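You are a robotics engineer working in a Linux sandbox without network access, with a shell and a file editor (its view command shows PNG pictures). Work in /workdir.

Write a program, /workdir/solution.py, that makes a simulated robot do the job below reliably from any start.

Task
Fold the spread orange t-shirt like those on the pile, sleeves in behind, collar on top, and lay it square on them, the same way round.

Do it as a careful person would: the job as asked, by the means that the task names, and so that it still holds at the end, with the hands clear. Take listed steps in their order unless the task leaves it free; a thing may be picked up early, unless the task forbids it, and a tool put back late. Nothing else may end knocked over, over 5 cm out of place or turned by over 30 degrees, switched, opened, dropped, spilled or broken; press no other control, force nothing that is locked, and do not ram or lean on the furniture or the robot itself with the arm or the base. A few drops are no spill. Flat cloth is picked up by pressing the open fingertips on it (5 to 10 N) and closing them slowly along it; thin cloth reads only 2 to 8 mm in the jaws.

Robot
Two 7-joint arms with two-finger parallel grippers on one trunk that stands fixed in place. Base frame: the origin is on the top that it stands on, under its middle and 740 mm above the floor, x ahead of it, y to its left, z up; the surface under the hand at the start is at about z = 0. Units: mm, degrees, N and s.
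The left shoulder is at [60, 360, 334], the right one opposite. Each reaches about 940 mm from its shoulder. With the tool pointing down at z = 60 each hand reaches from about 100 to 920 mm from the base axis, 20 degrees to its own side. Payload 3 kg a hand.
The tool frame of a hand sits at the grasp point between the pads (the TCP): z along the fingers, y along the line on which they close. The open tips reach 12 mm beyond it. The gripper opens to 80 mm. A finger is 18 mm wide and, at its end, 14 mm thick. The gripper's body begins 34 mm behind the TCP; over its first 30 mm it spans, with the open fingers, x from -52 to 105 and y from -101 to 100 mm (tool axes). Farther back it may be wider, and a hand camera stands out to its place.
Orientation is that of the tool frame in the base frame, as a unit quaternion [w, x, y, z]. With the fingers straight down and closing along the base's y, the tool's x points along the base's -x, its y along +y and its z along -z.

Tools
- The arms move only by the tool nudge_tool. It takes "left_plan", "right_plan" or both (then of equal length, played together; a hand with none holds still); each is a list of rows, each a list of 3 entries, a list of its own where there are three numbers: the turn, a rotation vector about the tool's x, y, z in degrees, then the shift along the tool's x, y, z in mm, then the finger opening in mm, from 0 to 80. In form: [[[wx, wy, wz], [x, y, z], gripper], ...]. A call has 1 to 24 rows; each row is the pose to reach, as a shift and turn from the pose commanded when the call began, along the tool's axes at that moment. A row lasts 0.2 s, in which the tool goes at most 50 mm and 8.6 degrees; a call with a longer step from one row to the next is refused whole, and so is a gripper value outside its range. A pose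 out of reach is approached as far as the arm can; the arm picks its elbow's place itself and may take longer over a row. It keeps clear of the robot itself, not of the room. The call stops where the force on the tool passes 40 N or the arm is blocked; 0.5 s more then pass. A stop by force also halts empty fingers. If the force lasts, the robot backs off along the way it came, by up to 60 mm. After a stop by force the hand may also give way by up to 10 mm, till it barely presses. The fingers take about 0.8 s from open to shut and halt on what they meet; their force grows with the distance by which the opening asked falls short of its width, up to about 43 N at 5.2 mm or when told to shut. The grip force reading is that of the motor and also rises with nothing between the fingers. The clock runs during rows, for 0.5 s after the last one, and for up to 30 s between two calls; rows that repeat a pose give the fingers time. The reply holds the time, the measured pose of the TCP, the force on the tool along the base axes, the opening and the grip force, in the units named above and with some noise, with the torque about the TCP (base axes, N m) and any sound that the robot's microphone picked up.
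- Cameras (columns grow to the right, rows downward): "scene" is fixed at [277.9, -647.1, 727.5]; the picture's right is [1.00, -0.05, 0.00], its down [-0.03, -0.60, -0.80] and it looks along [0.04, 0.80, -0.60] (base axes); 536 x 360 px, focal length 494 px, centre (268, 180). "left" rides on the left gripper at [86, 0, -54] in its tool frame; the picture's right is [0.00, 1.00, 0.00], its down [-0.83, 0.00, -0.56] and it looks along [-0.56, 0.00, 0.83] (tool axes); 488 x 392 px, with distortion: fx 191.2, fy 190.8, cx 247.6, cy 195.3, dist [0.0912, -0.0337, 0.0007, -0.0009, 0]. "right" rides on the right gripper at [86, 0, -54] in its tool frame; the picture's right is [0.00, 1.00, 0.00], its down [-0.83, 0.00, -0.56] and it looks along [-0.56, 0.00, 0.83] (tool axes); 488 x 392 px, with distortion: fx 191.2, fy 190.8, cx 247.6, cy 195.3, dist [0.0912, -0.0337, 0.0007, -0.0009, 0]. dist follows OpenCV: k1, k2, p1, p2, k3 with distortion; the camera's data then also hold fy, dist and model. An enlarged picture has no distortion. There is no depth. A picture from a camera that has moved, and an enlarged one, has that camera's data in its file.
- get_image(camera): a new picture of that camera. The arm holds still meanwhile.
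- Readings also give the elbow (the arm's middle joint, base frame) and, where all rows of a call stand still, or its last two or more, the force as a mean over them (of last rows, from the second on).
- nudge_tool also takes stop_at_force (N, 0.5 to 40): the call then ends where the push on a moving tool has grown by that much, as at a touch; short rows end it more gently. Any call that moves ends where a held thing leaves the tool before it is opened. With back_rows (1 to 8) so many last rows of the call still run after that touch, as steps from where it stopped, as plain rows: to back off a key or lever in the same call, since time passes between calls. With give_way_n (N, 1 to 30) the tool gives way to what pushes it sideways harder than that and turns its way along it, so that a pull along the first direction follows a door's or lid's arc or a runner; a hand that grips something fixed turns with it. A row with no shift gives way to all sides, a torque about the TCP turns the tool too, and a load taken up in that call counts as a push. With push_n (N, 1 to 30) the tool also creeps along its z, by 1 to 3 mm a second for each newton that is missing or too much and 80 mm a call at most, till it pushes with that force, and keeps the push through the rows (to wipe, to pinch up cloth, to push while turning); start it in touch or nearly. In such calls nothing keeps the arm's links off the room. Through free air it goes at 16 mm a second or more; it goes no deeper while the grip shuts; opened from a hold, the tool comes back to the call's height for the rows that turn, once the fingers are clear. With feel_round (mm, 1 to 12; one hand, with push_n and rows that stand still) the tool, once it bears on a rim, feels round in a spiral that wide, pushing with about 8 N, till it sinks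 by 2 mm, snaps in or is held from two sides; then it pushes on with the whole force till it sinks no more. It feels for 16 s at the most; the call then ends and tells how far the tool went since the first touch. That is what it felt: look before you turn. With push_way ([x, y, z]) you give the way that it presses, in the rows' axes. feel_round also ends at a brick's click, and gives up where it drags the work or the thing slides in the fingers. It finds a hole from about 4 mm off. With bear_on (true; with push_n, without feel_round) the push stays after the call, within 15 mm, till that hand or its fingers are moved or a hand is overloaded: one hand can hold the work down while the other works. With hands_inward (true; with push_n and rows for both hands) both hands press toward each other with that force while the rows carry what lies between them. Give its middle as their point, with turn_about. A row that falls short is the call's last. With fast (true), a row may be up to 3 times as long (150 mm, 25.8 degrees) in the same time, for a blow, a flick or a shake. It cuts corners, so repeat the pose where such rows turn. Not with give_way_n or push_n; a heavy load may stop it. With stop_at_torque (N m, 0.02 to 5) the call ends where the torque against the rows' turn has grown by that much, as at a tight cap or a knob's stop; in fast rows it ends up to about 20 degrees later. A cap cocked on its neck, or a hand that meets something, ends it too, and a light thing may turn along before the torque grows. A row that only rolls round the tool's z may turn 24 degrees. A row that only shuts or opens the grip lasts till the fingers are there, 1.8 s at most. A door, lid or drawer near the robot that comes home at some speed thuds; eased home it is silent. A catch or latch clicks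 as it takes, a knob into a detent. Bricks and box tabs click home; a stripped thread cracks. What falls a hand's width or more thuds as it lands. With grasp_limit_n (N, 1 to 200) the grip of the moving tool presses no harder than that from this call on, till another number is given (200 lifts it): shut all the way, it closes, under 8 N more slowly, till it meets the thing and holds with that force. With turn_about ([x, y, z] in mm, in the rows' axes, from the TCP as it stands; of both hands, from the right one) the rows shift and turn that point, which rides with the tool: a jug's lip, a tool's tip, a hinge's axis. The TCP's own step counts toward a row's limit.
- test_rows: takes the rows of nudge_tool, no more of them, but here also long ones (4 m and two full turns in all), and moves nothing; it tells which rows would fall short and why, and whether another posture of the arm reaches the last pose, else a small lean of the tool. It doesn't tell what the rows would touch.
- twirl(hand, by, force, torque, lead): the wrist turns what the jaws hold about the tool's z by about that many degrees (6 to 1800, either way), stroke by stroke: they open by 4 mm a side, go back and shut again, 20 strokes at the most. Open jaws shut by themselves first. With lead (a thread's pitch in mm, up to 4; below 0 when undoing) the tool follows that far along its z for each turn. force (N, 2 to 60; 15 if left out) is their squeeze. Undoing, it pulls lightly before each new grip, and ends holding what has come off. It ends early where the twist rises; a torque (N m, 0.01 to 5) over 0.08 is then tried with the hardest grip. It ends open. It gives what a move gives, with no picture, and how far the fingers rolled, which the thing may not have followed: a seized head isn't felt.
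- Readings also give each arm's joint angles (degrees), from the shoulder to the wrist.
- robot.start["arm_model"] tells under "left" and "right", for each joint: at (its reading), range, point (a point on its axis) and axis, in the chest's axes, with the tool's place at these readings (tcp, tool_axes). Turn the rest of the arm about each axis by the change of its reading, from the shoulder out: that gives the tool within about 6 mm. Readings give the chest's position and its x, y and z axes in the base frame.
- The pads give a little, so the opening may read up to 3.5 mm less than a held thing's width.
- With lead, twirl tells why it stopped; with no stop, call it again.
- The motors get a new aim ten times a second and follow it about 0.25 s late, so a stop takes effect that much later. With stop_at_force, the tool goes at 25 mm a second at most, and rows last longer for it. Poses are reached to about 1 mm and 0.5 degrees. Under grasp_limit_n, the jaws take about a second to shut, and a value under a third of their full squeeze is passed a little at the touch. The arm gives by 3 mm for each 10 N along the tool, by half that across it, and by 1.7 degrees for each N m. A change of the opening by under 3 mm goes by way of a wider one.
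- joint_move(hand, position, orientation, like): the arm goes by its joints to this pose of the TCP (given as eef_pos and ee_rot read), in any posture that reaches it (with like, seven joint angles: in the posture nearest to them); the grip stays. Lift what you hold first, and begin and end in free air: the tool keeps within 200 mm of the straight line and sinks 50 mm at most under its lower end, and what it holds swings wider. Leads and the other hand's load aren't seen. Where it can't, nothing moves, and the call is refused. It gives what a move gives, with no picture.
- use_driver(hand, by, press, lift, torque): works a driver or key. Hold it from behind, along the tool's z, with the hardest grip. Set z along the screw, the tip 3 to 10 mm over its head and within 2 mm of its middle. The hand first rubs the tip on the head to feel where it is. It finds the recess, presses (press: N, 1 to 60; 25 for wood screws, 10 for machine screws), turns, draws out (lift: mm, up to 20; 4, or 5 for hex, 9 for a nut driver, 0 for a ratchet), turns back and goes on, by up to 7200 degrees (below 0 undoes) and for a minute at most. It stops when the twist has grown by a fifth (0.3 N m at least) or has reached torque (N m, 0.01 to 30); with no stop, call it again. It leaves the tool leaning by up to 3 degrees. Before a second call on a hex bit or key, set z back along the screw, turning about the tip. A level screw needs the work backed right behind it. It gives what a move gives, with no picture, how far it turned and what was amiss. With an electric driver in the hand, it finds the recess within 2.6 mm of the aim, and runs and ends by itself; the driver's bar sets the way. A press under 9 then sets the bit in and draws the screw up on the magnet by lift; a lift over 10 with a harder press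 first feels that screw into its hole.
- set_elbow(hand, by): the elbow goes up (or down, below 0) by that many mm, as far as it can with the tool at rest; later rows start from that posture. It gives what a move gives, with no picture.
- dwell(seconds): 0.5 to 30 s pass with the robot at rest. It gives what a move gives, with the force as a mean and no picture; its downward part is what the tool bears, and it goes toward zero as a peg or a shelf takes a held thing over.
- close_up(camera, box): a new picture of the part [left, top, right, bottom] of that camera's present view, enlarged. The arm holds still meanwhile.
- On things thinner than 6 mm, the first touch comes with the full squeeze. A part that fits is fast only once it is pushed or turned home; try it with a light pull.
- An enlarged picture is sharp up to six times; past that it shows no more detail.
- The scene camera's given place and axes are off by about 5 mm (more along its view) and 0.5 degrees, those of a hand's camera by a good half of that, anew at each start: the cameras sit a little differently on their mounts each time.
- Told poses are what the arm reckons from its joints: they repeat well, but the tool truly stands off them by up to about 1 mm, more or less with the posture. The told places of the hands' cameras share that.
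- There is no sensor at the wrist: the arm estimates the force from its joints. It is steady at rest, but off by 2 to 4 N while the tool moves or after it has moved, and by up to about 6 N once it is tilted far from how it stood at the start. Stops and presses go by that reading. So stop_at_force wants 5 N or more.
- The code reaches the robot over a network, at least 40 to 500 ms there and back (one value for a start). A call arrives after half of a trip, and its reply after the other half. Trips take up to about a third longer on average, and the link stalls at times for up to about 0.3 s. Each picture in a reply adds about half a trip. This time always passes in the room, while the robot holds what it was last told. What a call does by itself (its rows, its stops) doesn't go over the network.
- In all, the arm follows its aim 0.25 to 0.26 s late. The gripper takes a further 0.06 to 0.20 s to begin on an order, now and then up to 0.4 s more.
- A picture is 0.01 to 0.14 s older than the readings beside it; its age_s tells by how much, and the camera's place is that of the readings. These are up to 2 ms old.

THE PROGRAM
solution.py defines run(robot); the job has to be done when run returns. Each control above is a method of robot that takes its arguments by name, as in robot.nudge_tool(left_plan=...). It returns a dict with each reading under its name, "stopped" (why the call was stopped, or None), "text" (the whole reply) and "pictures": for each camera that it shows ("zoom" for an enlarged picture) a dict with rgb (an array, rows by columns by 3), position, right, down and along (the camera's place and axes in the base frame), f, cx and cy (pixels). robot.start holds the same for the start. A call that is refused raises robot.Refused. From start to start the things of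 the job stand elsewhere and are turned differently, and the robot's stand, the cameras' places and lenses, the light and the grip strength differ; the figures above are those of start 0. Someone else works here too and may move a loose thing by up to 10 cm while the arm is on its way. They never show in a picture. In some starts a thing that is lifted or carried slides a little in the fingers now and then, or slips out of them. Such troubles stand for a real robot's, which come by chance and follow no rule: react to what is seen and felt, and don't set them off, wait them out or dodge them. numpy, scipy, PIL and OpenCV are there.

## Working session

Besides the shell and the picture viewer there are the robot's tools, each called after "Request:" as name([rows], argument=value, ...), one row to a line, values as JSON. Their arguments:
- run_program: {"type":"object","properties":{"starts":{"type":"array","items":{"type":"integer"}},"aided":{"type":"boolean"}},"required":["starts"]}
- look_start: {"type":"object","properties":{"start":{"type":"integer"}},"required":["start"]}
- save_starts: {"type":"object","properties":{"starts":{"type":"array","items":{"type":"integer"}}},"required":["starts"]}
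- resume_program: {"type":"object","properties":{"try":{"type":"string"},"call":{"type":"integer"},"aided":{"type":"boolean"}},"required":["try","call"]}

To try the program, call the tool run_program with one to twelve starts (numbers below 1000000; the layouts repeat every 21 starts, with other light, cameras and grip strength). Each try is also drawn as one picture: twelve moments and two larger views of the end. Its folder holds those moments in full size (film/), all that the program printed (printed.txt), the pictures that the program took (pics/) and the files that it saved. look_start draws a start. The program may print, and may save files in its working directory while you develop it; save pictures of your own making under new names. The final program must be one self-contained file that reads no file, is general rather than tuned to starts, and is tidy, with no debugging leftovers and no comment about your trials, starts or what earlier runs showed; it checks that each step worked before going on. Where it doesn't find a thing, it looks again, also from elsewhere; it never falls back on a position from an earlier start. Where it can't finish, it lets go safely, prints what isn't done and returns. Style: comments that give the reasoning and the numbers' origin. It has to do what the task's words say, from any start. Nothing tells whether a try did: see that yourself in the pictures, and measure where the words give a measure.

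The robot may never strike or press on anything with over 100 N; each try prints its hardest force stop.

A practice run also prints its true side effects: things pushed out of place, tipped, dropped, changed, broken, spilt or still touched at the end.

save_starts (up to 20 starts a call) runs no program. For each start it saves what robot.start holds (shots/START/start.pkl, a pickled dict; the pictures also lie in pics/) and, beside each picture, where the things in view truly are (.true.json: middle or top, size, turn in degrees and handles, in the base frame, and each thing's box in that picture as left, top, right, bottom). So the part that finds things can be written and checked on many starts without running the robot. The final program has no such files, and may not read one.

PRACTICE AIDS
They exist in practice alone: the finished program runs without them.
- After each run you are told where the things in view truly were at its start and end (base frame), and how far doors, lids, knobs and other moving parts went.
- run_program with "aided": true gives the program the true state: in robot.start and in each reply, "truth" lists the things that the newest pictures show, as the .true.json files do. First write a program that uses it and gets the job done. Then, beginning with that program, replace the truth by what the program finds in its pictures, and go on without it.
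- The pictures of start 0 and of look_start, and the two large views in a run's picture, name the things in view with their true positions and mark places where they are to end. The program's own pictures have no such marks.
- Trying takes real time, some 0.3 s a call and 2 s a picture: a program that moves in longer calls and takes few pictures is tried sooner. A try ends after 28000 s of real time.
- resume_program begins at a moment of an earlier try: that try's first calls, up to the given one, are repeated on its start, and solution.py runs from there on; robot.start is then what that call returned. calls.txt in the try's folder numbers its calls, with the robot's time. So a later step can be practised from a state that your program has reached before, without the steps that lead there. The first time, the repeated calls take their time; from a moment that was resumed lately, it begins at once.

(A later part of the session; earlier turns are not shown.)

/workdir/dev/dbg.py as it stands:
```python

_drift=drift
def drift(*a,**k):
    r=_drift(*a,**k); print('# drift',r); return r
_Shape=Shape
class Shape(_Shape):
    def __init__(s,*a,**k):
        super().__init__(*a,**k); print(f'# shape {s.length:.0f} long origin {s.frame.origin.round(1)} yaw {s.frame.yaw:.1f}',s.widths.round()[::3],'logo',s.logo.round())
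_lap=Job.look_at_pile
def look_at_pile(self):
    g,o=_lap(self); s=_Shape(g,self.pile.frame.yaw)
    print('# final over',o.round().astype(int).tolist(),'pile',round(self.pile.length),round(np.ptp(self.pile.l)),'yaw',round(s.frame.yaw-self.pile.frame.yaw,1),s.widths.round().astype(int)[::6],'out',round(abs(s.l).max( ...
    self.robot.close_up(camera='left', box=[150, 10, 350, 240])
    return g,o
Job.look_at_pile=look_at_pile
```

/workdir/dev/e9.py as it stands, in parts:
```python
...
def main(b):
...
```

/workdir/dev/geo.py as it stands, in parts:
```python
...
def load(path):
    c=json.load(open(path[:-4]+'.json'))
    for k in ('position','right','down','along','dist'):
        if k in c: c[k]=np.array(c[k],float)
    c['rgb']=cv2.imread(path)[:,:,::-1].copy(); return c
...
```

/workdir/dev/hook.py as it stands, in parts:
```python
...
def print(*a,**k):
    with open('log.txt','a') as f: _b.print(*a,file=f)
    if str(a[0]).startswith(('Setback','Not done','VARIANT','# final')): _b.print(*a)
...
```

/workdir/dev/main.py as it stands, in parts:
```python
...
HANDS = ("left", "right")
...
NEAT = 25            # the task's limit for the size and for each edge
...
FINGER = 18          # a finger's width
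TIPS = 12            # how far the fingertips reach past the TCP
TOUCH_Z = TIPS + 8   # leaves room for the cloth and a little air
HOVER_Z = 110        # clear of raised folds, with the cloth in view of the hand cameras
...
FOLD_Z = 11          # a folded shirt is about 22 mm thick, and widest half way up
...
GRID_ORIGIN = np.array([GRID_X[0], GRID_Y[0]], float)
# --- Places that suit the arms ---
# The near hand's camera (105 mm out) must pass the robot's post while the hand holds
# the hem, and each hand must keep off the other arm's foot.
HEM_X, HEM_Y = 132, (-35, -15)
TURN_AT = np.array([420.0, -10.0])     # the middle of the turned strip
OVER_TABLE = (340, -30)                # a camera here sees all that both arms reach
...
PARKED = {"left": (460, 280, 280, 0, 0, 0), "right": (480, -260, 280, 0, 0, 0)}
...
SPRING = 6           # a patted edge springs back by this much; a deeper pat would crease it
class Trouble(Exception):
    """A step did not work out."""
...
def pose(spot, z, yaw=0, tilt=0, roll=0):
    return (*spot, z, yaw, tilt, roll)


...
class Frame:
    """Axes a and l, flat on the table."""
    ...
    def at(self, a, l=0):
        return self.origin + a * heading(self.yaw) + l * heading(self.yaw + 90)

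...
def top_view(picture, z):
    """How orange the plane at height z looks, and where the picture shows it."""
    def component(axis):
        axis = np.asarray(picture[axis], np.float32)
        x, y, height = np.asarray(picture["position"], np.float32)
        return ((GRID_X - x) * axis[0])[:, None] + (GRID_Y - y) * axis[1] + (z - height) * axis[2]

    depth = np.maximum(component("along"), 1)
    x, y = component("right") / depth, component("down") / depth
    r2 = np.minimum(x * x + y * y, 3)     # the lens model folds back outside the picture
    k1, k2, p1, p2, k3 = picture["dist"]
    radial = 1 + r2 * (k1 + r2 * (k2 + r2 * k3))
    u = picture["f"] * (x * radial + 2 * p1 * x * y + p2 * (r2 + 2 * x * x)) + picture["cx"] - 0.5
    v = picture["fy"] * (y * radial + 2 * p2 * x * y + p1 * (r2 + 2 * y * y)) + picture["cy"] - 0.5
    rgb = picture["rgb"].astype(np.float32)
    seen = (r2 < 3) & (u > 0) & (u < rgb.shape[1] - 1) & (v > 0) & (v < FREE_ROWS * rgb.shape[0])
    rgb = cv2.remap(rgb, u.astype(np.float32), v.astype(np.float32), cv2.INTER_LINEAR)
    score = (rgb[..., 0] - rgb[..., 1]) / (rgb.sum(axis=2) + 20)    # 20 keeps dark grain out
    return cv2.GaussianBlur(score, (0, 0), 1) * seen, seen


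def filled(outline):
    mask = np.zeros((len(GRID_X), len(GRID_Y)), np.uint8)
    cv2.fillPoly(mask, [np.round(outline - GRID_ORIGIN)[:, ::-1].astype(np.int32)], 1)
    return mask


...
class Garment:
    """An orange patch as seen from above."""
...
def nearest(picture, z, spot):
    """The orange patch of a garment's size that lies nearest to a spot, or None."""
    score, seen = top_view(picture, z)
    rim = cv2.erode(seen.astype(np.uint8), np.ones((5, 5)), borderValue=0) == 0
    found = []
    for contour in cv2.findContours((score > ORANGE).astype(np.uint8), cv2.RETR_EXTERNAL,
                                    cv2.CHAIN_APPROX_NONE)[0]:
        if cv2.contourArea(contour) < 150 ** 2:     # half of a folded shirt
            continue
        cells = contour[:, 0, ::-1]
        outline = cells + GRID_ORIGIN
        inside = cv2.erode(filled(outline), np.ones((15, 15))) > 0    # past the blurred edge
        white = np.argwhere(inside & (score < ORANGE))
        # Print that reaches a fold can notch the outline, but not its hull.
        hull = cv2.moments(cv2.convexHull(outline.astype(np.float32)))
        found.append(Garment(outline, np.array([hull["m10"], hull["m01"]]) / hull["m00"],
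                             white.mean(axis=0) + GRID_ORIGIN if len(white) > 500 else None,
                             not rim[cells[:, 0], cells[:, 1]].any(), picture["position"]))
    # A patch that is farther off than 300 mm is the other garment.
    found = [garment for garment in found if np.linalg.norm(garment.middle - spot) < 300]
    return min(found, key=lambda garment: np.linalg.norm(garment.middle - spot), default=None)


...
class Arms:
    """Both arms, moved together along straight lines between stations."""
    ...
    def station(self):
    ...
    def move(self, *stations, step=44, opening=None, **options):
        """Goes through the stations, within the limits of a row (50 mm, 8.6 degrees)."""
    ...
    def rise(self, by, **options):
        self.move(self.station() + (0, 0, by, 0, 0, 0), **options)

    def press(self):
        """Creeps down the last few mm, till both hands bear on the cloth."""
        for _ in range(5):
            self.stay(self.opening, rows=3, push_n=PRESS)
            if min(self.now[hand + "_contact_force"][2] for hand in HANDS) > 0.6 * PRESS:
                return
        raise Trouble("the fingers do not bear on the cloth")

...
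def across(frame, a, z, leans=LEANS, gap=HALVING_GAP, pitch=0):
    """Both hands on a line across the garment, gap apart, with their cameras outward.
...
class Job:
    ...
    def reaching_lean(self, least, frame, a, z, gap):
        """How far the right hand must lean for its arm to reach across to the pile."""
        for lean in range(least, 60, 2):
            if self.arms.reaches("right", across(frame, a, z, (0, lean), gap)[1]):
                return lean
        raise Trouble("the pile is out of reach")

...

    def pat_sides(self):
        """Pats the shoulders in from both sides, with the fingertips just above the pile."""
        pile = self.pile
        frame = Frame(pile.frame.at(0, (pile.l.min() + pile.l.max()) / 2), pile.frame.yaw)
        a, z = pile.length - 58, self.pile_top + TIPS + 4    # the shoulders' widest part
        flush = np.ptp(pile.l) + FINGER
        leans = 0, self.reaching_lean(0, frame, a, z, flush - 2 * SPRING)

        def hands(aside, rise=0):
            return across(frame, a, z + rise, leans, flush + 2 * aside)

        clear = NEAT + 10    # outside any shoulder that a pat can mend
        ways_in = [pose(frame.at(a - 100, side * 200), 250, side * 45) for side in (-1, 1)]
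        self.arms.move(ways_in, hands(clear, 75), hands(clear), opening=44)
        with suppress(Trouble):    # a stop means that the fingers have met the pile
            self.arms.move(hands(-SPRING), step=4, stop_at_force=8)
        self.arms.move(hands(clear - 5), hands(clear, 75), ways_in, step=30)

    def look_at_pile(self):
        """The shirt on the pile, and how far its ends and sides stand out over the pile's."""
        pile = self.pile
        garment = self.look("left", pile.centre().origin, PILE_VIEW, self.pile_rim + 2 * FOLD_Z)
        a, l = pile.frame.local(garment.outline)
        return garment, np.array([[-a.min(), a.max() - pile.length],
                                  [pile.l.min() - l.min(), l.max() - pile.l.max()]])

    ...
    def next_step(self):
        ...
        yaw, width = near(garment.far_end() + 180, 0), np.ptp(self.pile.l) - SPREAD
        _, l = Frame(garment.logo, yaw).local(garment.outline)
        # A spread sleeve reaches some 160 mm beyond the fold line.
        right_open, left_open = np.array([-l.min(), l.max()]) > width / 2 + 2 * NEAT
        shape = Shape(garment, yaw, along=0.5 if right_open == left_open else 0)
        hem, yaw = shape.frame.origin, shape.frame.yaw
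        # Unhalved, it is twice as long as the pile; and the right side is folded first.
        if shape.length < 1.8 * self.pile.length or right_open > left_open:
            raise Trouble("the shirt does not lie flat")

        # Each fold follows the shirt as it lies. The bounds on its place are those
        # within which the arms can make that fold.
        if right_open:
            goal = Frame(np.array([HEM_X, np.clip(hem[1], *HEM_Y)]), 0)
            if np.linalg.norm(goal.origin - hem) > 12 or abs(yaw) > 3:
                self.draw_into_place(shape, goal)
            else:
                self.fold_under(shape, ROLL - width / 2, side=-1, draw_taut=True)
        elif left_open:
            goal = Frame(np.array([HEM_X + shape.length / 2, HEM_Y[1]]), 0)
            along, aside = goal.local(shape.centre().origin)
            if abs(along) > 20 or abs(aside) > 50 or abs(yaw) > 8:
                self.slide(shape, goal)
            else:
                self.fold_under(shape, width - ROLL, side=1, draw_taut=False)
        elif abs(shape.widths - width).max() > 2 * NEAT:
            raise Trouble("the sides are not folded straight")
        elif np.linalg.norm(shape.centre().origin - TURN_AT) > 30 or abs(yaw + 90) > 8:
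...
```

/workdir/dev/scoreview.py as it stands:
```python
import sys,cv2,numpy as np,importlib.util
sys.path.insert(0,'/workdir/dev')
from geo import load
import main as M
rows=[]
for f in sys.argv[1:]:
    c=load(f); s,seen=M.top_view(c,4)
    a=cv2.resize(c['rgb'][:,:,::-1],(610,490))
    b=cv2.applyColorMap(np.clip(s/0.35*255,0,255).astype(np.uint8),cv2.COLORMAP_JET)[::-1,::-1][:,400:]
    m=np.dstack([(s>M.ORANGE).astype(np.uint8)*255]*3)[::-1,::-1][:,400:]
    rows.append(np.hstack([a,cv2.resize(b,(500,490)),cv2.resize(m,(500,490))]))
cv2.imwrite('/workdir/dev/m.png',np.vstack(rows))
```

```bash
cd /workdir; cp dev/main.py dev/main_v4.py; python3 - <<'EOF'
p='dev/main.py'
s=open(p).read()
def rep(a,b):
    global s
    assert s.count(a)==1,a
    s=s.replace(a,b)
rep('''    rgb = cv2.remap(rgb, u.astype(np.float32), v.astype(np.float32), cv2.INTER_LINEAR)
''','''    # A bright picture clips the red. On orange, red is to green about as green is to blue.
    red, green, blue = np.moveaxis(rgb, 2, 0)
    rgb[..., 0] = np.where(red > 245, np.maximum(red, green ** 2 / (blue + 1)), red)
    rgb = cv2.remap(rgb, u.astype(np.float32), v.astype(np.float32), cv2.INTER_LINEAR)
''')
rep('''        # Print that reaches a fold can notch the outline, but not its hull.
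''','''        # The print covers about 70 cm2; a much larger pale area would be glare.
        logo = white.mean(axis=0) + GRID_ORIGIN if 500 < len(white) < 14000 else None
        # Print that reaches a fold can notch the outline, but not its hull.
''')
rep('''        found.append(Garment(outline, np.array([hull["m10"], hull["m01"]]) / hull["m00"],
                             white.mean(axis=0) + GRID_ORIGIN if len(white) > 500 else None,
''','''        found.append(Garment(outline, np.array([hull["m10"], hull["m01"]]) / hull["m00"], logo,
''')
rep('''# The near hand's camera (105 mm out) must pass the robot's post while the hand holds
# the hem, and each hand must keep off the other arm's foot.
HEM_X, HEM_Y = 132, (-35, -15)
''','''# The left hand holds the hem. Its camera (105 mm out) must pass the robot's post; it must
# keep off the right arm's foot in the first fold, and off its own shoulder in the second.
HEM_X, HEM_Y = 132, -35
''')
rep("goal = Frame(np.array([HEM_X, np.clip(hem[1], *HEM_Y)]), 0)","goal = Frame(np.array([HEM_X, HEM_Y]), 0)")
rep("goal = Frame(np.array([HEM_X + shape.length / 2, HEM_Y[1]]), 0)",
    "# The first fold has moved the middle of the cloth some 20 mm to the left.\n            goal = Frame(np.array([HEM_X + shape.length / 2, HEM_Y + 20]), 0)")
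rep('''            raise Trouble("the shirt does not lie flat")
''','''            raise Trouble("the shirt does not lie flat")
        if not -135 < yaw < 45:
            raise Trouble("the shirt is turned so that the arms would cross")
''')
old=s[s.index("    def pat_sides(self):"):s.index("    def look_at_pile(self):")]
rep(old,'''    def pat_sides(self):
        """Pats the shoulders in from both sides, with the fingertips just above the pile."""
        pile = self.pile
        frame = Frame(pile.frame.at(0, (pile.l.min() + pile.l.max()) / 2), pile.frame.yaw)
        a, flush = pile.length - 58, np.ptp(pile.l) + FINGER    # the shoulders' widest part
        above, clear = self.pile_top + HOVER_Z - 30, NEAT + 10
        leans = 0, self.reaching_lean(0, frame, a, self.pile_top + TIPS, flush - 60)

        def hands(aside, z):
            return across(frame, a, z, leans, flush + 2 * aside)

        ways_in = [pose(frame.at(a - 100, side * 200), 250, side * 45) for side in (-1, 1)]
        # Fingers that met the pile would shift it, and the camera knows its height only to
        # 10 mm. So they feel for it: pressed, the shirt on it is about 7 mm thick.
        self.arms.move(ways_in, hands(-30, above), opening=44)
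        self.arms.move(hands(-30, self.pile_top + TIPS + 2 * FOLD_Z + 6), step=20)
        self.arms.press()
        z = self.arms.station()[:, 2].max() - 3
        self.arms.move(hands(-30, above), hands(clear, above), hands(clear, z), step=30)
        self.arms.move(hands(-SPRING, z), step=6)
        self.arms.move(hands(clear - 5, z), hands(clear, above), ways_in, step=30)

''')
open(p,'w').write(s)
EOF
cat > dev/regress.py <<'EOF'
import sys,glob,cv2,numpy as np
from multiprocessing import Pool
sys.path.insert(0,'/workdir/dev')
from geo import load
import main as N, main_v4 as O
cv2.setNumThreads(1)
def one(f):
    c=load(f)
    if 'dist' not in c or c['position'][2]<400: return None
    right=f.endswith('right.png'); spot=np.array((340,-30) if right else (437,446)); z=4 if right else 32
    r=[]
    for M in (O,N):
        g=M.nearest(c,z,spot)
        if g is None: r.append(None); continue
        s,_=M.top_view(c,z); ins=cv2.erode(M.filled(g.outline),np.ones((15,15)))>0
        r.append((g.middle,M.filled(g.outline).sum(),int((ins&(s<M.ORANGE)).sum()),g.logo,float(np.percentile(s[ins&(s>.08)],20))))
    return f,r
fs=[f for h in('left','right') for f in glob.glob(f'runs/02[0-57]*/pics/*_{h}.png')+glob.glob(f'runs/03*/pics/*_{h}.png')]
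with Pool(4) as p: R=[r for r in p.map(one,fs,16) if r]
print(len(R)); W=[];lv=[]
for f,(o,n) in R:
    if (o is None)!=(n is None): print('found differs',f); continue
    if o is None: continue
    W.append(n[2]); lv.append(n[4])
    if abs(o[1]-n[1])>0.012*o[1] or n[2]>10000 or n[3] is None: print(f,o[1:3],n[1:3],np.round(o[0]-n[0],1),round(n[4],3))
print('white',np.percentile(W,(0,1,10,50,90,99,100)),'level',np.percentile(lv,(0,1,10,50,90,100)).round(3))
EOF
time python3 dev/regress.py; python3 dev/scoreview.py runs/030_start427/pics/023_right.png runs/030_start427/pics/053_right.png
```

```text
929
runs/022_start340/pics/008_left.png (np.uint64(44909), 8054) (np.uint64(44916), 7664) [-0. -0.] 0.267
runs/022_start340/pics/018_left.png (np.uint64(44842), 8402) (np.uint64(44855), 7732) [-0. -0.] 0.267
runs/022_start340/pics/012_left.png (np.uint64(44858), 7707) (np.uint64(44861), 7536) [-0.  0.] 0.266
runs/022_start340/pics/010_left.png (np.uint64(45925), 7146) (np.uint64(45926), 7115) [-0. -0.] 0.26
runs/022_start340/pics/115_left.png (np.uint64(55239), 7935) (np.uint64(55241), 7857) [-0.  0.] 0.242
runs/024_start354/pics/077_left.png (np.uint64(46755), 7849) (np.uint64(46757), 7645) [-0. -0.] 0.287
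runs/024_start354/pics/015_left.png (np.uint64(43406), 6906) (np.uint64(44201), 6200) [-0. -0.] 0.285
runs/024_start354/pics/018_left.png (np.uint64(46586), 8607) (np.uint64(46587), 7886) [0. 0.] 0.284
runs/024_start354/pics/012_left.png (np.uint64(43571), 6608) (np.uint64(44135), 6140) [-0.  0.] 0.288
runs/024_start354/pics/010_left.png (np.uint64(44317), 6606) (np.uint64(45036), 6123) [-0. -0.] 0.288
runs/027_start404/pics/010_left.png (np.uint64(43052), 5963) (np.uint64(43090), 5940) [0. 0.] 0.253
runs/024_start352/pics/033_right.png (np.uint64(191847), 7262) (np.uint64(191848), 7151) [0. 0.] 0.267
runs/025_start368/pics/023_right.png (np.uint64(192597), 7233) (np.uint64(192601), 7127) [0. 0.] 0.255
runs/024_start354/pics/005_right.png (np.uint64(187203), 8232) (np.uint64(187230), 8041) [-0.  0.] 0.242
runs/024_start354/pics/097_right.png (np.uint64(63421), 6925) (np.uint64(63427), 6824) [0. 0.] 0.238
runs/024_start354/pics/100_right.png (np.uint64(63839), 6213) (np.uint64(63840), 6169) [-0.  0.] 0.245
runs/024_start354/pics/074_right.png (np.uint64(95250), 9084) (np.uint64(95278), 8710) [0. 0.] 0.239
runs/024_start354/pics/107_right.png (np.uint64(63465), 6882) (np.uint64(63470), 6793) [-0. -0.] 0.239
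runs/024_start354/pics/094_right.png (np.uint64(63740), 6571) (np.uint64(63743), 6499) [0. 0.] 0.242
runs/024_start354/pics/023_right.png (np.uint64(186529), 8899) (np.uint64(186556), 8596) [0. 0.] 0.24
runs/024_start354/pics/063_right.png (np.uint64(94722), 9419) (np.uint64(94769), 8952) [-0. -0.] 0.237
runs/024_start354/pics/113_right.png (np.uint64(63611), 6693) (np.uint64(63615), 6628) [0. 0.] 0.241
runs/024_start354/pics/033_right.png (np.uint64(186070), 8817) (np.uint64(186081), 8547) [-0. -0.] 0.241
runs/024_start354/pics/002_right.png (np.uint64(186807), 8834) (np.uint64(186827), 8486) [-0.  0.] 0.24
runs/024_start354/pics/048_right.png (np.uint64(139650), 9292) (np.uint64(139698), 8890) [-0.  0.] 0.238
runs/024_start354/pics/117_right.png (np.uint64(63474), 6843) (np.uint64(63482), 6760) [0.  0.1] 0.239
runs/024_start354/pics/110_right.png (np.uint64(63552), 6775) (np.uint64(63554), 6672) [0. 0.] 0.239
runs/025_start365/pics/005_right.png (np.uint64(190922), 7734) (np.uint64(190927), 7701) [ 0. -0.] 0.227
runs/027_start405/pics/005_right.png (np.uint64(191729), 8695) (np.uint64(191736), 8635) [-0. -0.] 0.223
runs/027_start405/pics/023_right.png (np.uint64(192658), 8390) (np.uint64(192659), 8363) [0. 0.] 0.229
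runs/024_start356/pics/038_right.png (np.uint64(192138), 7931) (np.uint64(192141), 7887) [ 0. -0.] 0.229
runs/024_start356/pics/027_right.png (np.uint64(192972), 7906) (np.uint64(192973), 7868) [0. 0.] 0.229
runs/024_start356/pics/025_right.png (np.uint64(193313), 7936) (np.uint64(193314), 7884) [0. 0.] 0.229
runs/024_start357/pics/005_right.png (np.uint64(188388), 7224) (np.uint64(188389), 7143) [0. 0.] 0.242
runs/024_start358/pics/034_right.png (np.uint64(187466), 7914) (np.uint64(187468), 7852) [-0. -0.] 0.236
runs/024_start358/pics/023_right.png (np.uint64(188188), 7808) (np.uint64(188190), 7744) [0. 0.] 0.239
runs/024_start358/pics/064_right.png (np.uint64(96559), 8144) (np.uint64(96563), 8072) [0. 0.] 0.23
runs/024_start358/pics/002_right.png (np.uint64(188503), 7395) (np.uint64(188504), 7378) [0. 0.] 0.243
runs/024_start358/pics/075_right.png (np.uint64(96346), 7633) (np.uint64(96351), 7571) [0. 0.] 0.238
runs/027_start402/pics/063_right.png (np.uint64(95349), 7796) (np.uint64(95351), 7745) [0. 0.] 0.238
runs/030_start413/pics/002_right.png (np.uint64(190627), 8320) (np.uint64(190629), 8262) [0. 0.] 0.236
runs/030_start427/pics/005_right.png (np.uint64(186782), 9156) (np.uint64(186872), 8793) [ 0.  -0.1] 0.216
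runs/030_start427/pics/058_right.png (np.uint64(135867), 12051) (np.uint64(136352), 9989) [-0.   0.1] 0.213
runs/030_start427/pics/038_right.png (np.uint64(185071), 10518) (np.uint64(185324), 9647) [-0.1 -0.2] 0.215
runs/030_start427/pics/023_right.png (np.uint64(70443), 2035) (np.uint64(183991), 10203) [-8.5 -0.9] 0.213
runs/030_start427/pics/053_right.png (np.uint64(87865), 4218) (np.uint64(135321), 10123) [-0.3 -0.9] 0.213
runs/030_start427/pics/028_right.png (np.uint64(185073), 10702) (np.uint64(185518), 9661) [-0.  -0.3] 0.214
runs/030_start427/pics/073_right.png (np.uint64(138107), 9163) (np.uint64(138146), 8867) [0.1 0.2] 0.216
runs/030_start427/pics/102_right.png (np.uint64(97049), 10084) (np.uint64(97161), 9508) [0. 0.] 0.214
runs/030_start427/pics/002_right.png (np.uint64(185642), 10687) (np.uint64(185870), 9687) [0. 0.] 0.214
runs/030_start427/pics/091_right.png (np.uint64(94521), 11727) (np.uint64(95355), 9912) [-0.6 -0.2] 0.212
white [ 5774.    6039.24  6502.2   7090.    7857.2   8934.64 10203.  ] level [0.168 0.207 0.227 0.249 0.268 0.288]/workdir/dev/regress.py:25: RuntimeWarning: overflow encountered in scalar subtract
  if abs(o[1]-n[1])>0.012*o[1] or n[2]>10000 or n[3] is None: print(f,o[1:3],n[1:3],np.round(o[0]-n[0],1),round(n[4],3))

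real	2m6.482s
user	3m48.565s
sys	0m21.143s
```

View /workdir/dev/m.png

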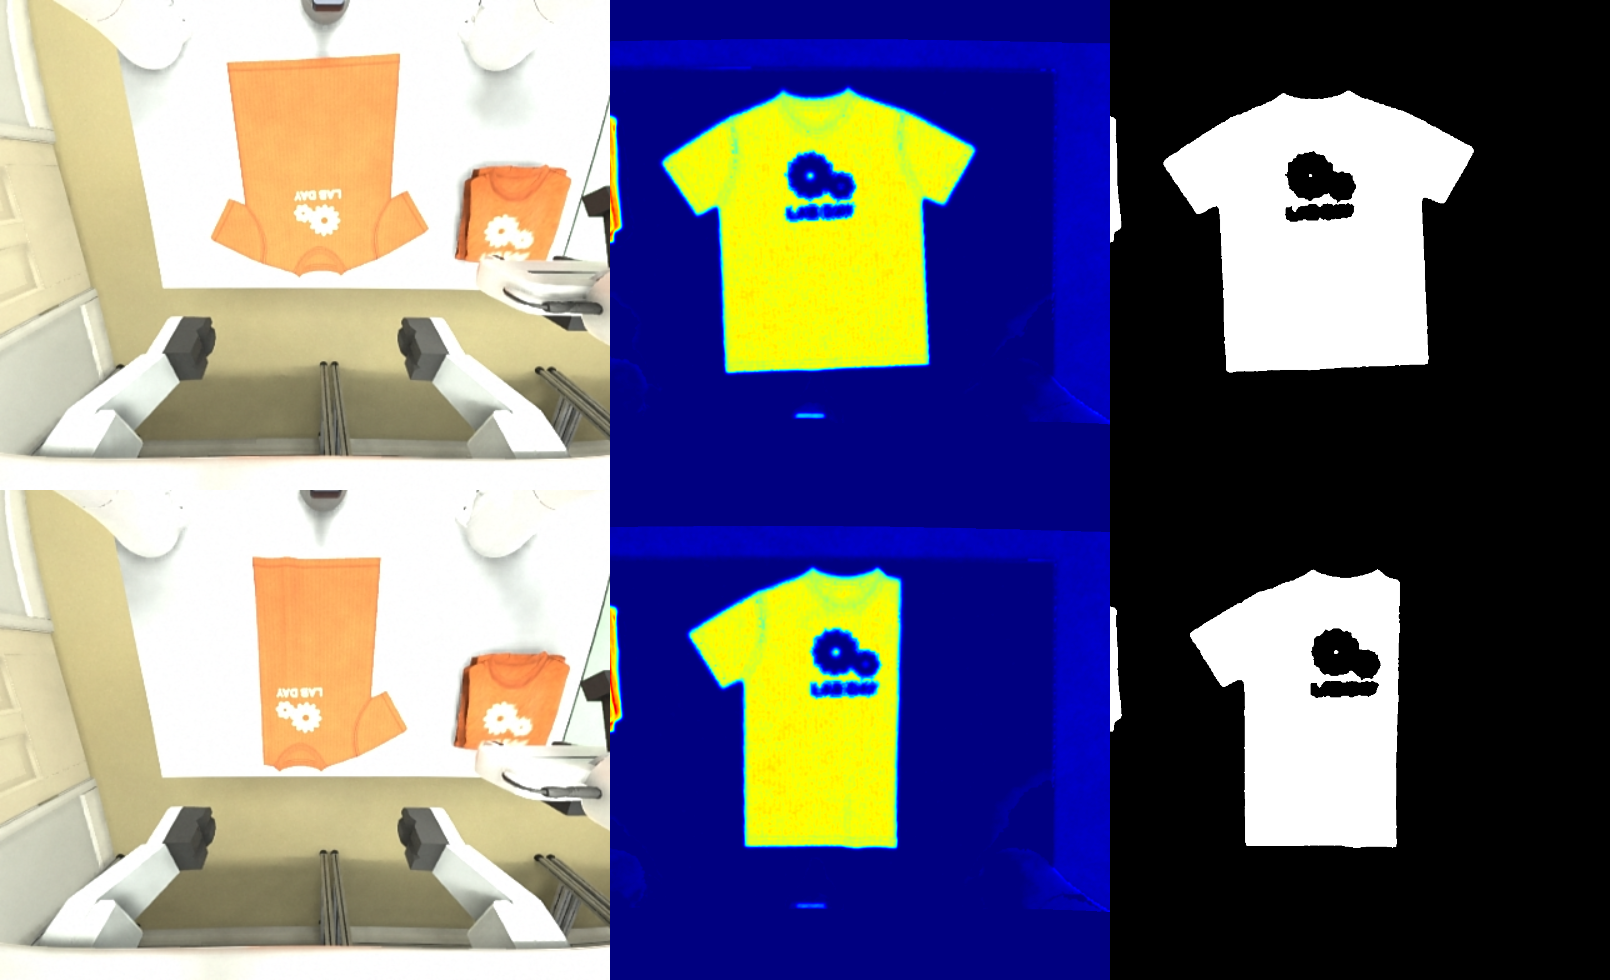

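```bash
cd /workdir; cat > dev/t2.py <<'EOF'

def dev_run(robot):
    A=Arms(robot)
    fr=Frame(np.array([555.,448]),-179.5)
    ways=[pose(fr.at(77,s*200),250,s*45) for s in (-1,1)]
    A.move([PARKED[h] for h in HANDS]); A.move(ways,opening=44)
    for gap in (200,187,167,155):
        try: A.move(across(fr,177,120,(0,0),gap)); A.move(across(fr,177,62,(0,0),gap))
        except Trouble as e: print('Setback',gap,e)
    for gap in (167,200):
        A.move(across(fr,177,62,(0,0),gap)); A.press(); print('VARIANT',gap,A.station()[:,:3].round(1)); A.rise(15)
EOF
cat dev/main.py dev/hook.py dev/t2.py > solution.py
```

```text
(no output)
```

Request:
run_program(starts=[411], aided=true)

```text
start 411: the program ran to its end; ended at 26 s after 19 calls; force stops 0; side effects: none; picture: runs/031_start411/film.png
truly, at the start (base frame, mm): spread orange t-shirt middle [354.0, 7.0, 2.0], its own corners (two of the hem, then the upper outer ends) [[77.0, 162.0, 2.0], [114.0, -201.0, 3.0], [508.0, -253.0, 3.0], [452.0, 293.0, 3.0]], the middle of its top edge [577.0, 30.0, 2.0], 100% lying open; folded orange t-shirt middle [437.0, 446.0, 31.0], turned 91.0 degrees; folded orange t-shirt middle [440.0, 442.0, 10.0], turned 89.0 degrees
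truly, at the end (base frame, mm): spread orange t-shirt middle [354.0, 7.0, 2.0], its own corners (two of the hem, then the upper outer ends) [[77.0, 162.0, 2.0], [114.0, -201.0, 3.0], [508.0, -253.0, 3.0], [452.0, 293.0, 3.0]], the middle of its top edge [577.0, 30.0, 2.0], 100% lying open; folded orange t-shirt middle [437.0, 446.0, 31.0], turned 91.0 degrees; folded orange t-shirt middle [440.0, 442.0, 10.0], turned 89.0 degrees
VARIANT 167 [[376.8 530.8  47.3]
 [379.3 362.5  48.3]]
VARIANT 200 [[376.8 546.5  48.4]
 [379.3 346.9  49.6]]
```

```bash
cd /workdir; cut -c1-400 runs/031_start411/log.txt; cp dev/main.py solution.py
```

```text
[1] rows=4  t=1.4 real=2  | [459, 280, 280] F-1.1 w80.0 g0.0 J[11, -21, 0, 149, 0, 52, 11] | [480, -260, 280] F-0.2 w80.0 g0.2 J[4, -16, 9, 145, 3, 52, 11]
[2] rows=12  t=4.4 real=5  | [475, 648, 250] F-2.5 w44.1 g0.0 J[-1, -1, -33, 133, -1, 48, -79] | [480, 247, 252] F-1.7 w44.1 g0.1 J[38, 42, 26, 72, -18, 70, 19]
[3] rows=6  t=6.2 real=7  | [377, 545, 120] F-1.7 w44.1 g0.1 J[1, -4, -33, 162, -7, 21, -114] | [379, 347, 120] F0.2 w44.1 g0.1 J[49, 61, 29, 60, -28, 65, -13]
[4] rows=2  t=8.8 real=10  | [377, 546, 62] F-0.5 w44.1 g0.1 J[80, -22, -123, 156, -57, 21, -79] | [378, 346, 62] F-0.4 w44.1 g0.1 J[50, 67, 28, 59, -29, 61, -14]
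[5] rows=2  t=9.9 real=11  | [377, 541, 120] F-2.3 w44.1 g0.0 J[45, -18, -84, 160, -40, 28, -91] | [379, 353, 120] F-1.8 w44.1 g0.0 J[50, 63, 29, 57, -28, 67, -14]
[6] rows=2  t=11.1 real=14  | [378, 539, 63] F-1.1 w44.1 g0.1 J[84, -19, -126, 157, -54, 19, -80] | [379, 353, 62] F-1.1 w44.1 g0.1 J[51, 69, 27, 54, -29, 63, -14]
[7] rows=2  t=12.4 real=15  | [378, 531, 120] F-2.1 w44.1 g0.0 J[44, -17, -81, 161, -39, 27, -90] | [378, 362, 120] F-0.5 w44.1 g0.1 J[52, 65, 28, 52, -28, 68, -14]
[8] rows=2  t=13.6 real=17  | [377, 530, 62] F-0.8 w44.1 g0.0 J[84, -19, -126, 158, -55, 19, -78] | [380, 363, 63] F-0.1 w44.1 g0.0 J[53, 72, 27, 48, -28, 65, -15]
[9] rows=2  t=15.1 real=18  | [377, 524, 120] F-0.6 w44.1 g0.1 J[44, -18, -81, 161, -41, 28, -88] | [378, 369, 120] F-1.1 w44.1 g0.0 J[54, 67, 28, 47, -28, 70, -15]
[10] rows=2  t=16.3 real=20  | [378, 524, 62] F-1.4 w44.1 g0.1 J[85, -19, -125, 158, -57, 19, -76] | [378, 370, 62] F0.2 w44.1 g0.0 J[55, 74, 26, 42, -28, 68, -16]
[11] rows=1  t=17.1 real=21  | [377, 531, 62] F-2.4 w44.1 g0.1 J[83, -20, -125, 158, -56, 19, -78] | [379, 363, 62] F-0.4 w44.1 g0.0 J[53, 71, 27, 49, -28, 64, -15]
[12] rows=3 P t=18.3 real=23  | [377, 531, 54] F-1.0 w44.1 g0.1 J[86, -21, -128, 157, -60, 19, -75] | [379, 362, 52] F1.7 w44.1 g0.1 J[53, 72, 27, 49, -28, 64, -15]
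[13] rows=3 P t=19.5 real=27  | [377, 531, 48] F2.3 w44.1 g0.7 J[88, -22, -130, 156, -62, 19, -73] | [379, 362, 49] F3.4 w44.1 g0.0 J[54, 72, 26, 48, -28, 64, -15]
[14] rows=3 P t=20.8 real=31  | [377, 531, 47] F6.6 w44.1 g0.1 J[88, -23, -131, 156, -63, 19, -72] | [379, 362, 48] F5.4 w43.9 g0.0 J[54, 73, 26, 48, -28, 64, -15]
VARIANT 167 [[376.8 530.8  47.3]
 [379.3 362.5  48.3]]
[15] rows=1  t=21.6 real=33  | [377, 531, 61] F-3.1 w44.1 g0.0 J[84, -20, -125, 157, -57, 19, -77] | [378, 363, 59] F-1.6 w44.1 g0.1 J[53, 71, 27, 49, -28, 64, -15]
[16] rows=1  t=22.4 real=35  | [377, 546, 61] F-1.2 w44.1 g0.1 J[82, -21, -125, 156, -57, 20, -80] | [379, 347, 62] F-1.0 w44.1 g0.0 J[51, 67, 27, 58, -28, 61, -14]
[17] rows=3 P t=23.6 real=37  | [377, 546, 55] F-2.2 w44.1 g0.1 J[84, -22, -128, 155, -60, 20, -78] | [379, 347, 54] F0.1 w44.1 g0.1 J[51, 68, 26, 58, -28, 61, -14]
[18] rows=3 P t=24.8 real=42  | [377, 546, 48] F9.4 w44.1 g0.0 J[86, -24, -130, 155, -62, 20, -76] | [379, 347, 50] F4.3 w44.1 g0.2 J[51, 68, 26, 57, -28, 61, -14]
VARIANT 200 [[376.8 546.5  48.4]
 [379.3 346.9  49.6]]
[19] rows=1  t=25.8 real=45  | [377, 546, 62] F-1.6 w44.1 g0.0 J[81, -21, -124, 156, -57, 20, -80] | [380, 346, 64] F-1.2 w44.1 g0.0 J[50, 66, 27, 58, -28, 61, -14]
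```

```bash
cd /workdir; python3 - <<'EOF'
p='dev/main.py'
s=open(p).read()
old=s[s.index("    def pat_sides(self):"):s.index("    def look_at_pile(self):")]
s=s.replace(old,'''    def pat_sides(self):
        """Pats the shoulders in from both sides, with the fingertips just above the pile."""
        pile, top = self.pile, self.pile_top
        frame = Frame(pile.frame.at(0, (pile.l.min() + pile.l.max()) / 2), pile.frame.yaw)
        a, flush = pile.length - 58, np.ptp(pile.l) + FINGER    # the shoulders' widest part
        inside, outside, above = -30, NEAT + 10, top + 70       # clear of the shirt's edges
        leans = 0, self.reaching_lean(0, frame, a, top + TIPS, flush + 2 * inside)

        def hands(aside, z):
            return across(frame, a, z, leans, flush + 2 * aside)

        # Fingers that met the pile would shift it, and the camera knows its height only to
        # 10 mm. So they first feel how low they come on the shirt, and pat at that height.
        ways_in = [pose(frame.at(a - 100, side * 200), 250, side * 45) for side in (-1, 1)]
        self.arms.move(ways_in, hands(inside, above), opening=44)
        self.arms.move(hands(inside, top + TOUCH_Z + FOLD_Z), step=20)
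        self.arms.press()
        z = self.arms.station()[:, 2].max() + 1
        self.arms.move(hands(inside, above), hands(outside, above), hands(outside, z), step=30)
        self.arms.move(hands(-SPRING, z), step=6)
        self.arms.move(hands(outside, z), hands(outside, above), ways_in, step=30)

''')
open(p,'w').write(s)
EOF
awk 'length>100{print FILENAME": "FNR": "length}' dev/main.py; cat dev/main.py dev/hook.py dev/dbg.py > solution.py; python3 -c "import solution"
```

```text
(no output)
```

Request:
run_program(starts=[411,412,413,422,427,428,429,430,431,436,439,441], aided=true)

```text
start 411: the program ran to its end; ended at 172 s after 91 calls; force stops 1, the hardest at 40 N; side effects: none; picture: runs/032_start411/film.png
truly, at the start (base frame, mm): spread orange t-shirt middle [354.0, 7.0, 2.0], its own corners (two of the hem, then the upper outer ends) [[77.0, 162.0, 2.0], [114.0, -201.0, 3.0], [508.0, -253.0, 3.0], [452.0, 293.0, 3.0]], the middle of its top edge [577.0, 30.0, 2.0], 100% lying open; folded orange t-shirt middle [437.0, 446.0, 31.0], turned 91.0 degrees; folded orange t-shirt middle [440.0, 442.0, 10.0], turned 89.0 degrees
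truly, at the end (base frame, mm): spread orange t-shirt middle [446.0, 447.0, 53.0], its own corners (two of the hem, then the upper outer ends) [[316.0, 390.0, 54.0], [319.0, 477.0, 53.0], [394.0, 425.0, 48.0], [409.0, 480.0, 55.0]], the middle of its top edge [335.0, 443.0, 57.0], 28% lying open; folded orange t-shirt middle [440.0, 442.0, 10.0], turned 89.0 degrees
# final over [[3, 8], [9, 11]] pile 232 208 yaw 0.7 [200 209 222 227 223] out 3 logo [-8. -4.] rim 28
# final over [[3, 7], [6, 11]] pile 232 208 yaw 1.0 [201 210 220 219 219] out 4 logo [-8. -3.] rim 28

start 412: the program ran to its end; ended at 182 s after 93 calls; force stops 0; side effects: none; picture: runs/032_start412/film.png
truly, at the start (base frame, mm): spread orange t-shirt middle [327.0, 1.0, 2.0], its own corners (two of the hem, then the upper outer ends) [[39.0, 135.0, 2.0], [103.0, -224.0, 3.0], [499.0, -248.0, 3.0], [404.0, 293.0, 3.0]], the middle of its top edge [548.0, 39.0, 2.0], 100% lying open; folded orange t-shirt middle [437.0, 446.0, 31.0], turned 91.0 degrees; folded orange t-shirt middle [440.0, 442.0, 10.0], turned 89.0 degrees
truly, at the end (base frame, mm): spread orange t-shirt middle [443.0, 448.0, 54.0], its own corners (two of the hem, then the upper outer ends) [[311.0, 413.0, 50.0], [319.0, 495.0, 51.0], [406.0, 442.0, 47.0], [416.0, 485.0, 54.0]], the middle of its top edge [325.0, 447.0, 51.0], 27% lying open; folded orange t-shirt middle [437.0, 446.0, 31.0], turned 91.0 degrees; folded orange t-shirt middle [440.0, 442.0, 10.0], turned 89.0 degrees
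# final over [[4, 11], [9, 2]] pile 236 211 yaw -1.8 [202 198 205 219 218] out 8 logo [ 8. -7.] rim 26
# final over [[4, 13], [6, 1]] pile 236 211 yaw -1.3 [202 200 207 215 213] out 6 logo [ 7. -7.] rim 26

start 413: the program ran to its end; ended at 205 s after 95 calls; force stops 0; side effects: none; picture: runs/032_start413/film.png
truly, at the start (base frame, mm): spread orange t-shirt middle [308.0, -31.0, 2.0], its own corners (two of the hem, then the upper outer ends) [[52.0, 156.0, 2.0], [45.0, -208.0, 3.0], [429.0, -308.0, 3.0], [440.0, 241.0, 3.0]], the middle of its top edge [532.0, -35.0, 2.0], 100% lying open; folded orange t-shirt middle [437.0, 446.0, 31.0], turned 91.0 degrees; folded orange t-shirt middle [440.0, 442.0, 10.0], turned 89.0 degrees
truly, at the end (base frame, mm): spread orange t-shirt middle [447.0, 445.0, 53.0], its own corners (two of the hem, then the upper outer ends) [[321.0, 404.0, 56.0], [322.0, 494.0, 51.0], [407.0, 413.0, 55.0], [391.0, 469.0, 50.0]], the middle of its top edge [333.0, 451.0, 48.0], 28% lying open
# final over [[9, 7], [7, 15]] pile 235 210 yaw 1.0 [200 201 211 225 232] out 11 logo [-3. -7.] rim 29
# final over [[9, 6], [4, 11]] pile 235 210 yaw 1.1 [200 201 213 219 224] out 7 logo [-3. -7.] rim 29

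start 422: the program ran to its end; ended at 176 s after 93 calls; force stops 0; side effects: none; picture: runs/032_start422/film.png
truly, at the start (base frame, mm): spread orange t-shirt middle [322.0, -18.0, 2.0], its own corners (two of the hem, then the upper outer ends) [[46.0, 138.0, 2.0], [81.0, -225.0, 3.0], [475.0, -279.0, 3.0], [421.0, 267.0, 3.0]], the middle of its top edge [545.0, 4.0, 2.0], 100% lying open; folded orange t-shirt middle [437.0, 446.0, 31.0], turned 91.0 degrees; folded orange t-shirt middle [440.0, 442.0, 10.0], turned 89.0 degrees
truly, at the end (base frame, mm): spread orange t-shirt middle [442.0, 445.0, 53.0], its own corners (two of the hem, then the upper outer ends) [[312.0, 363.0, 51.0], [315.0, 486.0, 56.0], [394.0, 454.0, 47.0], [402.0, 473.0, 60.0]], the middle of its top edge [328.0, 454.0, 55.0], 29% lying open; folded orange t-shirt middle [437.0, 446.0, 31.0], turned 91.0 degrees; folded orange t-shirt middle [440.0, 442.0, 10.0], turned 89.0 degrees
# final over [[2, 9], [4, 12]] pile 234 209 yaw 1.4 [202 199 209 220 224] out 8 logo [ -3. -13.] rim 24
# final over [[2, 9], [3, 11]] pile 234 209 yaw 1.1 [202 200 208 215 222] out 9 logo [ -2. -13.] rim 24

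start 427: the program ran to its end; ended at 187 s after 92 calls; force stops 1, the hardest at 40 N; side effects: none; picture: runs/032_start427/film.png
truly, at the start (base frame, mm): spread orange t-shirt middle [366.0, -12.0, 2.0], its own corners (two of the hem, then the upper outer ends) [[98.0, 158.0, 2.0], [115.0, -206.0, 3.0], [506.0, -280.0, 3.0], [480.0, 268.0, 3.0]], the middle of its top edge [590.0, -1.0, 2.0], 100% lying open; folded orange t-shirt middle [437.0, 446.0, 31.0], turned 91.0 degrees; folded orange t-shirt middle [440.0, 442.0, 10.0], turned 89.0 degrees
truly, at the end (base frame, mm): spread orange t-shirt middle [446.0, 451.0, 54.0], its own corners (two of the hem, then the upper outer ends) [[316.0, 395.0, 47.0], [317.0, 480.0, 52.0], [390.0, 469.0, 49.0], [414.0, 494.0, 56.0]], the middle of its top edge [330.0, 450.0, 55.0], 27% lying open; folded orange t-shirt middle [437.0, 446.0, 31.0], turned 91.0 degrees; folded orange t-shirt middle [440.0, 442.0, 10.0], turned 89.0 degrees
# final over [[7, 8], [8, 2]] pile 235 209 yaw 0.0 [198 201 212 217 218] out 4 logo [  2. -11.] rim 35
# final over [[8, 8], [6, -1]] pile 235 209 yaw 0.3 [198 202 213 211 209] out 3 logo [  2. -11.] rim 35

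start 428: the program ran to its end; ended at 178 s after 97 calls; force stops 0; side effects: none; picture: runs/032_start428/film.png
truly, at the start (base frame, mm): spread orange t-shirt middle [307.0, -22.0, 2.0], its own corners (two of the hem, then the upper outer ends) [[49.0, 162.0, 2.0], [46.0, -203.0, 3.0], [432.0, -297.0, 3.0], [436.0, 251.0, 3.0]], the middle of its top edge [531.0, -24.0, 2.0], 100% lying open; folded orange t-shirt middle [437.0, 446.0, 31.0], turned 91.0 degrees; folded orange t-shirt middle [440.0, 442.0, 10.0], turned 89.0 degrees
truly, at the end (base frame, mm): spread orange t-shirt middle [449.0, 446.0, 53.0], its own corners (two of the hem, then the upper outer ends) [[320.0, 374.0, 52.0], [320.0, 490.0, 52.0], [397.0, 466.0, 51.0], [411.0, 472.0, 63.0]], the middle of its top edge [337.0, 447.0, 58.0], 28% lying open; folded orange t-shirt middle [437.0, 446.0, 31.0], turned 91.0 degrees; folded orange t-shirt middle [440.0, 442.0, 10.0], turned 89.0 degrees
# final over [[5, 1], [7, 10]] pile 236 210 yaw 0.1 [206 208 217 224 225] out 5 logo [ -4. -10.] rim 34
# final over [[5, 2], [5, 8]] pile 236 210 yaw 0.1 [206 208 217 217 222] out 3 logo [ -4. -10.] rim 34

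start 429: the program ran to its end; ended at 158 s after 81 calls; force stops 0; side effects: none; picture: runs/032_start429/film.png
truly, at the start (base frame, mm): spread orange t-shirt middle [302.0, -63.0, 2.0], its own corners (two of the hem, then the upper outer ends) [[60.0, 143.0, 2.0], [27.0, -220.0, 3.0], [403.0, -348.0, 3.0], [454.0, 199.0, 3.0]], the middle of its top edge [525.0, -84.0, 2.0], 100% lying open; folded orange t-shirt middle [437.0, 446.0, 31.0], turned 91.0 degrees; folded orange t-shirt middle [440.0, 442.0, 10.0], turned 89.0 degrees
truly, at the end (base frame, mm): spread orange t-shirt middle [447.0, 444.0, 54.0], its own corners (two of the hem, then the upper outer ends) [[320.0, 400.0, 51.0], [326.0, 476.0, 55.0], [396.0, 443.0, 47.0], [403.0, 452.0, 54.0]], the middle of its top edge [333.0, 447.0, 57.0], 27% lying open; folded orange t-shirt middle [440.0, 442.0, 10.0], turned 89.0 degrees
# final over [[8, 4], [2, 7]] pile 237 211 yaw 0.0 [211 208 214 219 218] out 3 logo [ 1. -8.] rim 31

start 430: the program ran to its end; ended at 191 s after 90 calls; force stops 0; side effects: none; picture: runs/032_start430/film.png
truly, at the start (base frame, mm): spread orange t-shirt middle [343.0, -13.0, 2.0], its own corners (two of the hem, then the upper outer ends) [[75.0, 157.0, 2.0], [93.0, -207.0, 3.0], [483.0, -280.0, 3.0], [456.0, 268.0, 3.0]], the middle of its top edge [567.0, -2.0, 2.0], 100% lying open; folded orange t-shirt middle [437.0, 446.0, 31.0], turned 91.0 degrees; folded orange t-shirt middle [440.0, 442.0, 10.0], turned 89.0 degrees
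truly, at the end (base frame, mm): spread orange t-shirt middle [442.0, 444.0, 53.0], its own corners (two of the hem, then the upper outer ends) [[312.0, 377.0, 49.0], [321.0, 472.0, 52.0], [388.0, 432.0, 52.0], [394.0, 475.0, 56.0]], the middle of its top edge [329.0, 436.0, 55.0], 27% lying open
# final over [[1, 9], [8, 16]] pile 233 209 yaw 1.5 [196 205 221 231 231] out 6 logo [-9. -5.] rim 25
# final over [[1, 10], [5, 12]] pile 233 209 yaw 1.6 [196 205 222 221 218] out 2 logo [-9. -6.] rim 25

start 431: the program ran to its end; ended at 151 s after 84 calls; force stops 0; side effects: none; picture: runs/032_start431/film.png
truly, at the start (base frame, mm): spread orange t-shirt middle [295.0, -31.0, 2.0], its own corners (two of the hem, then the upper outer ends) [[40.0, 157.0, 2.0], [31.0, -207.0, 3.0], [415.0, -309.0, 3.0], [428.0, 240.0, 3.0]], the middle of its top edge [519.0, -37.0, 2.0], 100% lying open; folded orange t-shirt middle [437.0, 446.0, 31.0], turned 91.0 degrees; folded orange t-shirt middle [440.0, 442.0, 10.0], turned 89.0 degrees
truly, at the end (base frame, mm): spread orange t-shirt middle [446.0, 446.0, 53.0], its own corners (two of the hem, then the upper outer ends) [[311.0, 381.0, 57.0], [321.0, 479.0, 55.0], [413.0, 426.0, 46.0], [408.0, 491.0, 55.0]], the middle of its top edge [331.0, 448.0, 58.0], 27% lying open; folded orange t-shirt middle [437.0, 446.0, 31.0], turned 91.0 degrees; folded orange t-shirt middle [440.0, 442.0, 10.0], turned 89.0 degrees
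# final over [[6, 11], [6, 7]] pile 236 210 yaw 0.8 [204 204 212 219 221] out 7 logo [  1. -10.] rim 32

start 436: the program ran to its end; ended at 173 s after 94 calls; force stops 0; side effects: none; picture: runs/032_start436/film.png
truly, at the start (base frame, mm): spread orange t-shirt middle [375.0, -5.0, 2.0], its own corners (two of the hem, then the upper outer ends) [[94.0, 142.0, 2.0], [141.0, -219.0, 3.0], [536.0, -260.0, 3.0], [465.0, 284.0, 3.0]], the middle of its top edge [597.0, 24.0, 2.0], 100% lying open; folded orange t-shirt middle [437.0, 446.0, 31.0], turned 91.0 degrees; folded orange t-shirt middle [440.0, 442.0, 10.0], turned 89.0 degrees
truly, at the end (base frame, mm): spread orange t-shirt middle [448.0, 447.0, 53.0], its own corners (two of the hem, then the upper outer ends) [[323.0, 396.0, 49.0], [321.0, 489.0, 51.0], [402.0, 458.0, 49.0], [397.0, 439.0, 67.0]], the middle of its top edge [332.0, 450.0, 55.0], 28% lying open; folded orange t-shirt middle [437.0, 446.0, 31.0], turned 91.0 degrees; folded orange t-shirt middle [440.0, 442.0, 10.0], turned 89.0 degrees
# final over [[8, 4], [8, 5]] pile 236 211 yaw -0.3 [208 210 215 221 221] out 5 logo [ -1. -10.] rim 35
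# final over [[8, 5], [5, 4]] pile 236 211 yaw 0.1 [207 210 215 217 217] out 3 logo [ -1. -10.] rim 35

start 439: the program ran to its end; ended at 170 s after 95 calls; force stops 0; side effects: none; picture: runs/032_start439/film.png
truly, at the start (base frame, mm): spread orange t-shirt middle [320.0, -53.0, 2.0], its own corners (two of the hem, then the upper outer ends) [[87.0, 162.0, 2.0], [38.0, -200.0, 3.0], [409.0, -342.0, 2.0], [482.0, 202.0, 2.0]], the middle of its top edge [542.0, -83.0, 2.0], 100% lying open; folded orange t-shirt middle [437.0, 446.0, 31.0], turned 91.0 degrees; folded orange t-shirt middle [440.0, 442.0, 10.0], turned 89.0 degrees
truly, at the end (base frame, mm): spread orange t-shirt middle [446.0, 447.0, 54.0], its own corners (two of the hem, then the upper outer ends) [[317.0, 391.0, 53.0], [319.0, 493.0, 56.0], [395.0, 430.0, 48.0], [403.0, 466.0, 59.0]], the middle of its top edge [329.0, 453.0, 57.0], 28% lying open
# final over [[4, 8], [11, 9]] pile 235 209 yaw -1.4 [196 204 214 224 225] out 8 logo [  2. -10.] rim 31
# final over [[4, 7], [11, 8]] pile 235 209 yaw -1.6 [197 204 215 221 222] out 7 logo [  1. -10.] rim 31

start 441: the program ran to its end; ended at 167 s after 97 calls; force stops 0; side effects: none; picture: runs/032_start441/film.png
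truly, at the start (base frame, mm): spread orange t-shirt middle [355.0, -4.0, 2.0], its own corners (two of the hem, then the upper outer ends) [[80.0, 153.0, 2.0], [113.0, -210.0, 3.0], [507.0, -266.0, 3.0], [456.0, 281.0, 3.0]], the middle of its top edge [578.0, 17.0, 2.0], 100% lying open; folded orange t-shirt middle [437.0, 446.0, 31.0], turned 91.0 degrees; folded orange t-shirt middle [440.0, 442.0, 10.0], turned 89.0 degrees
truly, at the end (base frame, mm): spread orange t-shirt middle [448.0, 450.0, 53.0], its own corners (two of the hem, then the upper outer ends) [[318.0, 377.0, 52.0], [320.0, 493.0, 54.0], [397.0, 460.0, 48.0], [406.0, 473.0, 66.0]], the middle of its top edge [333.0, 455.0, 56.0], 28% lying open; folded orange t-shirt middle [437.0, 446.0, 31.0], turned 91.0 degrees; folded orange t-shirt middle [440.0, 442.0, 10.0], turned 89.0 degrees
# final over [[6, 3], [9, 6]] pile 235 211 yaw 1.7 [206 206 215 221 225] out 6 logo [ -3. -15.] rim 29
# final over [[6, 3], [6, 3]] pile 235 211 yaw 1.7 [206 205 215 217 218] out 3 logo [ -3. -15.] rim 29
```

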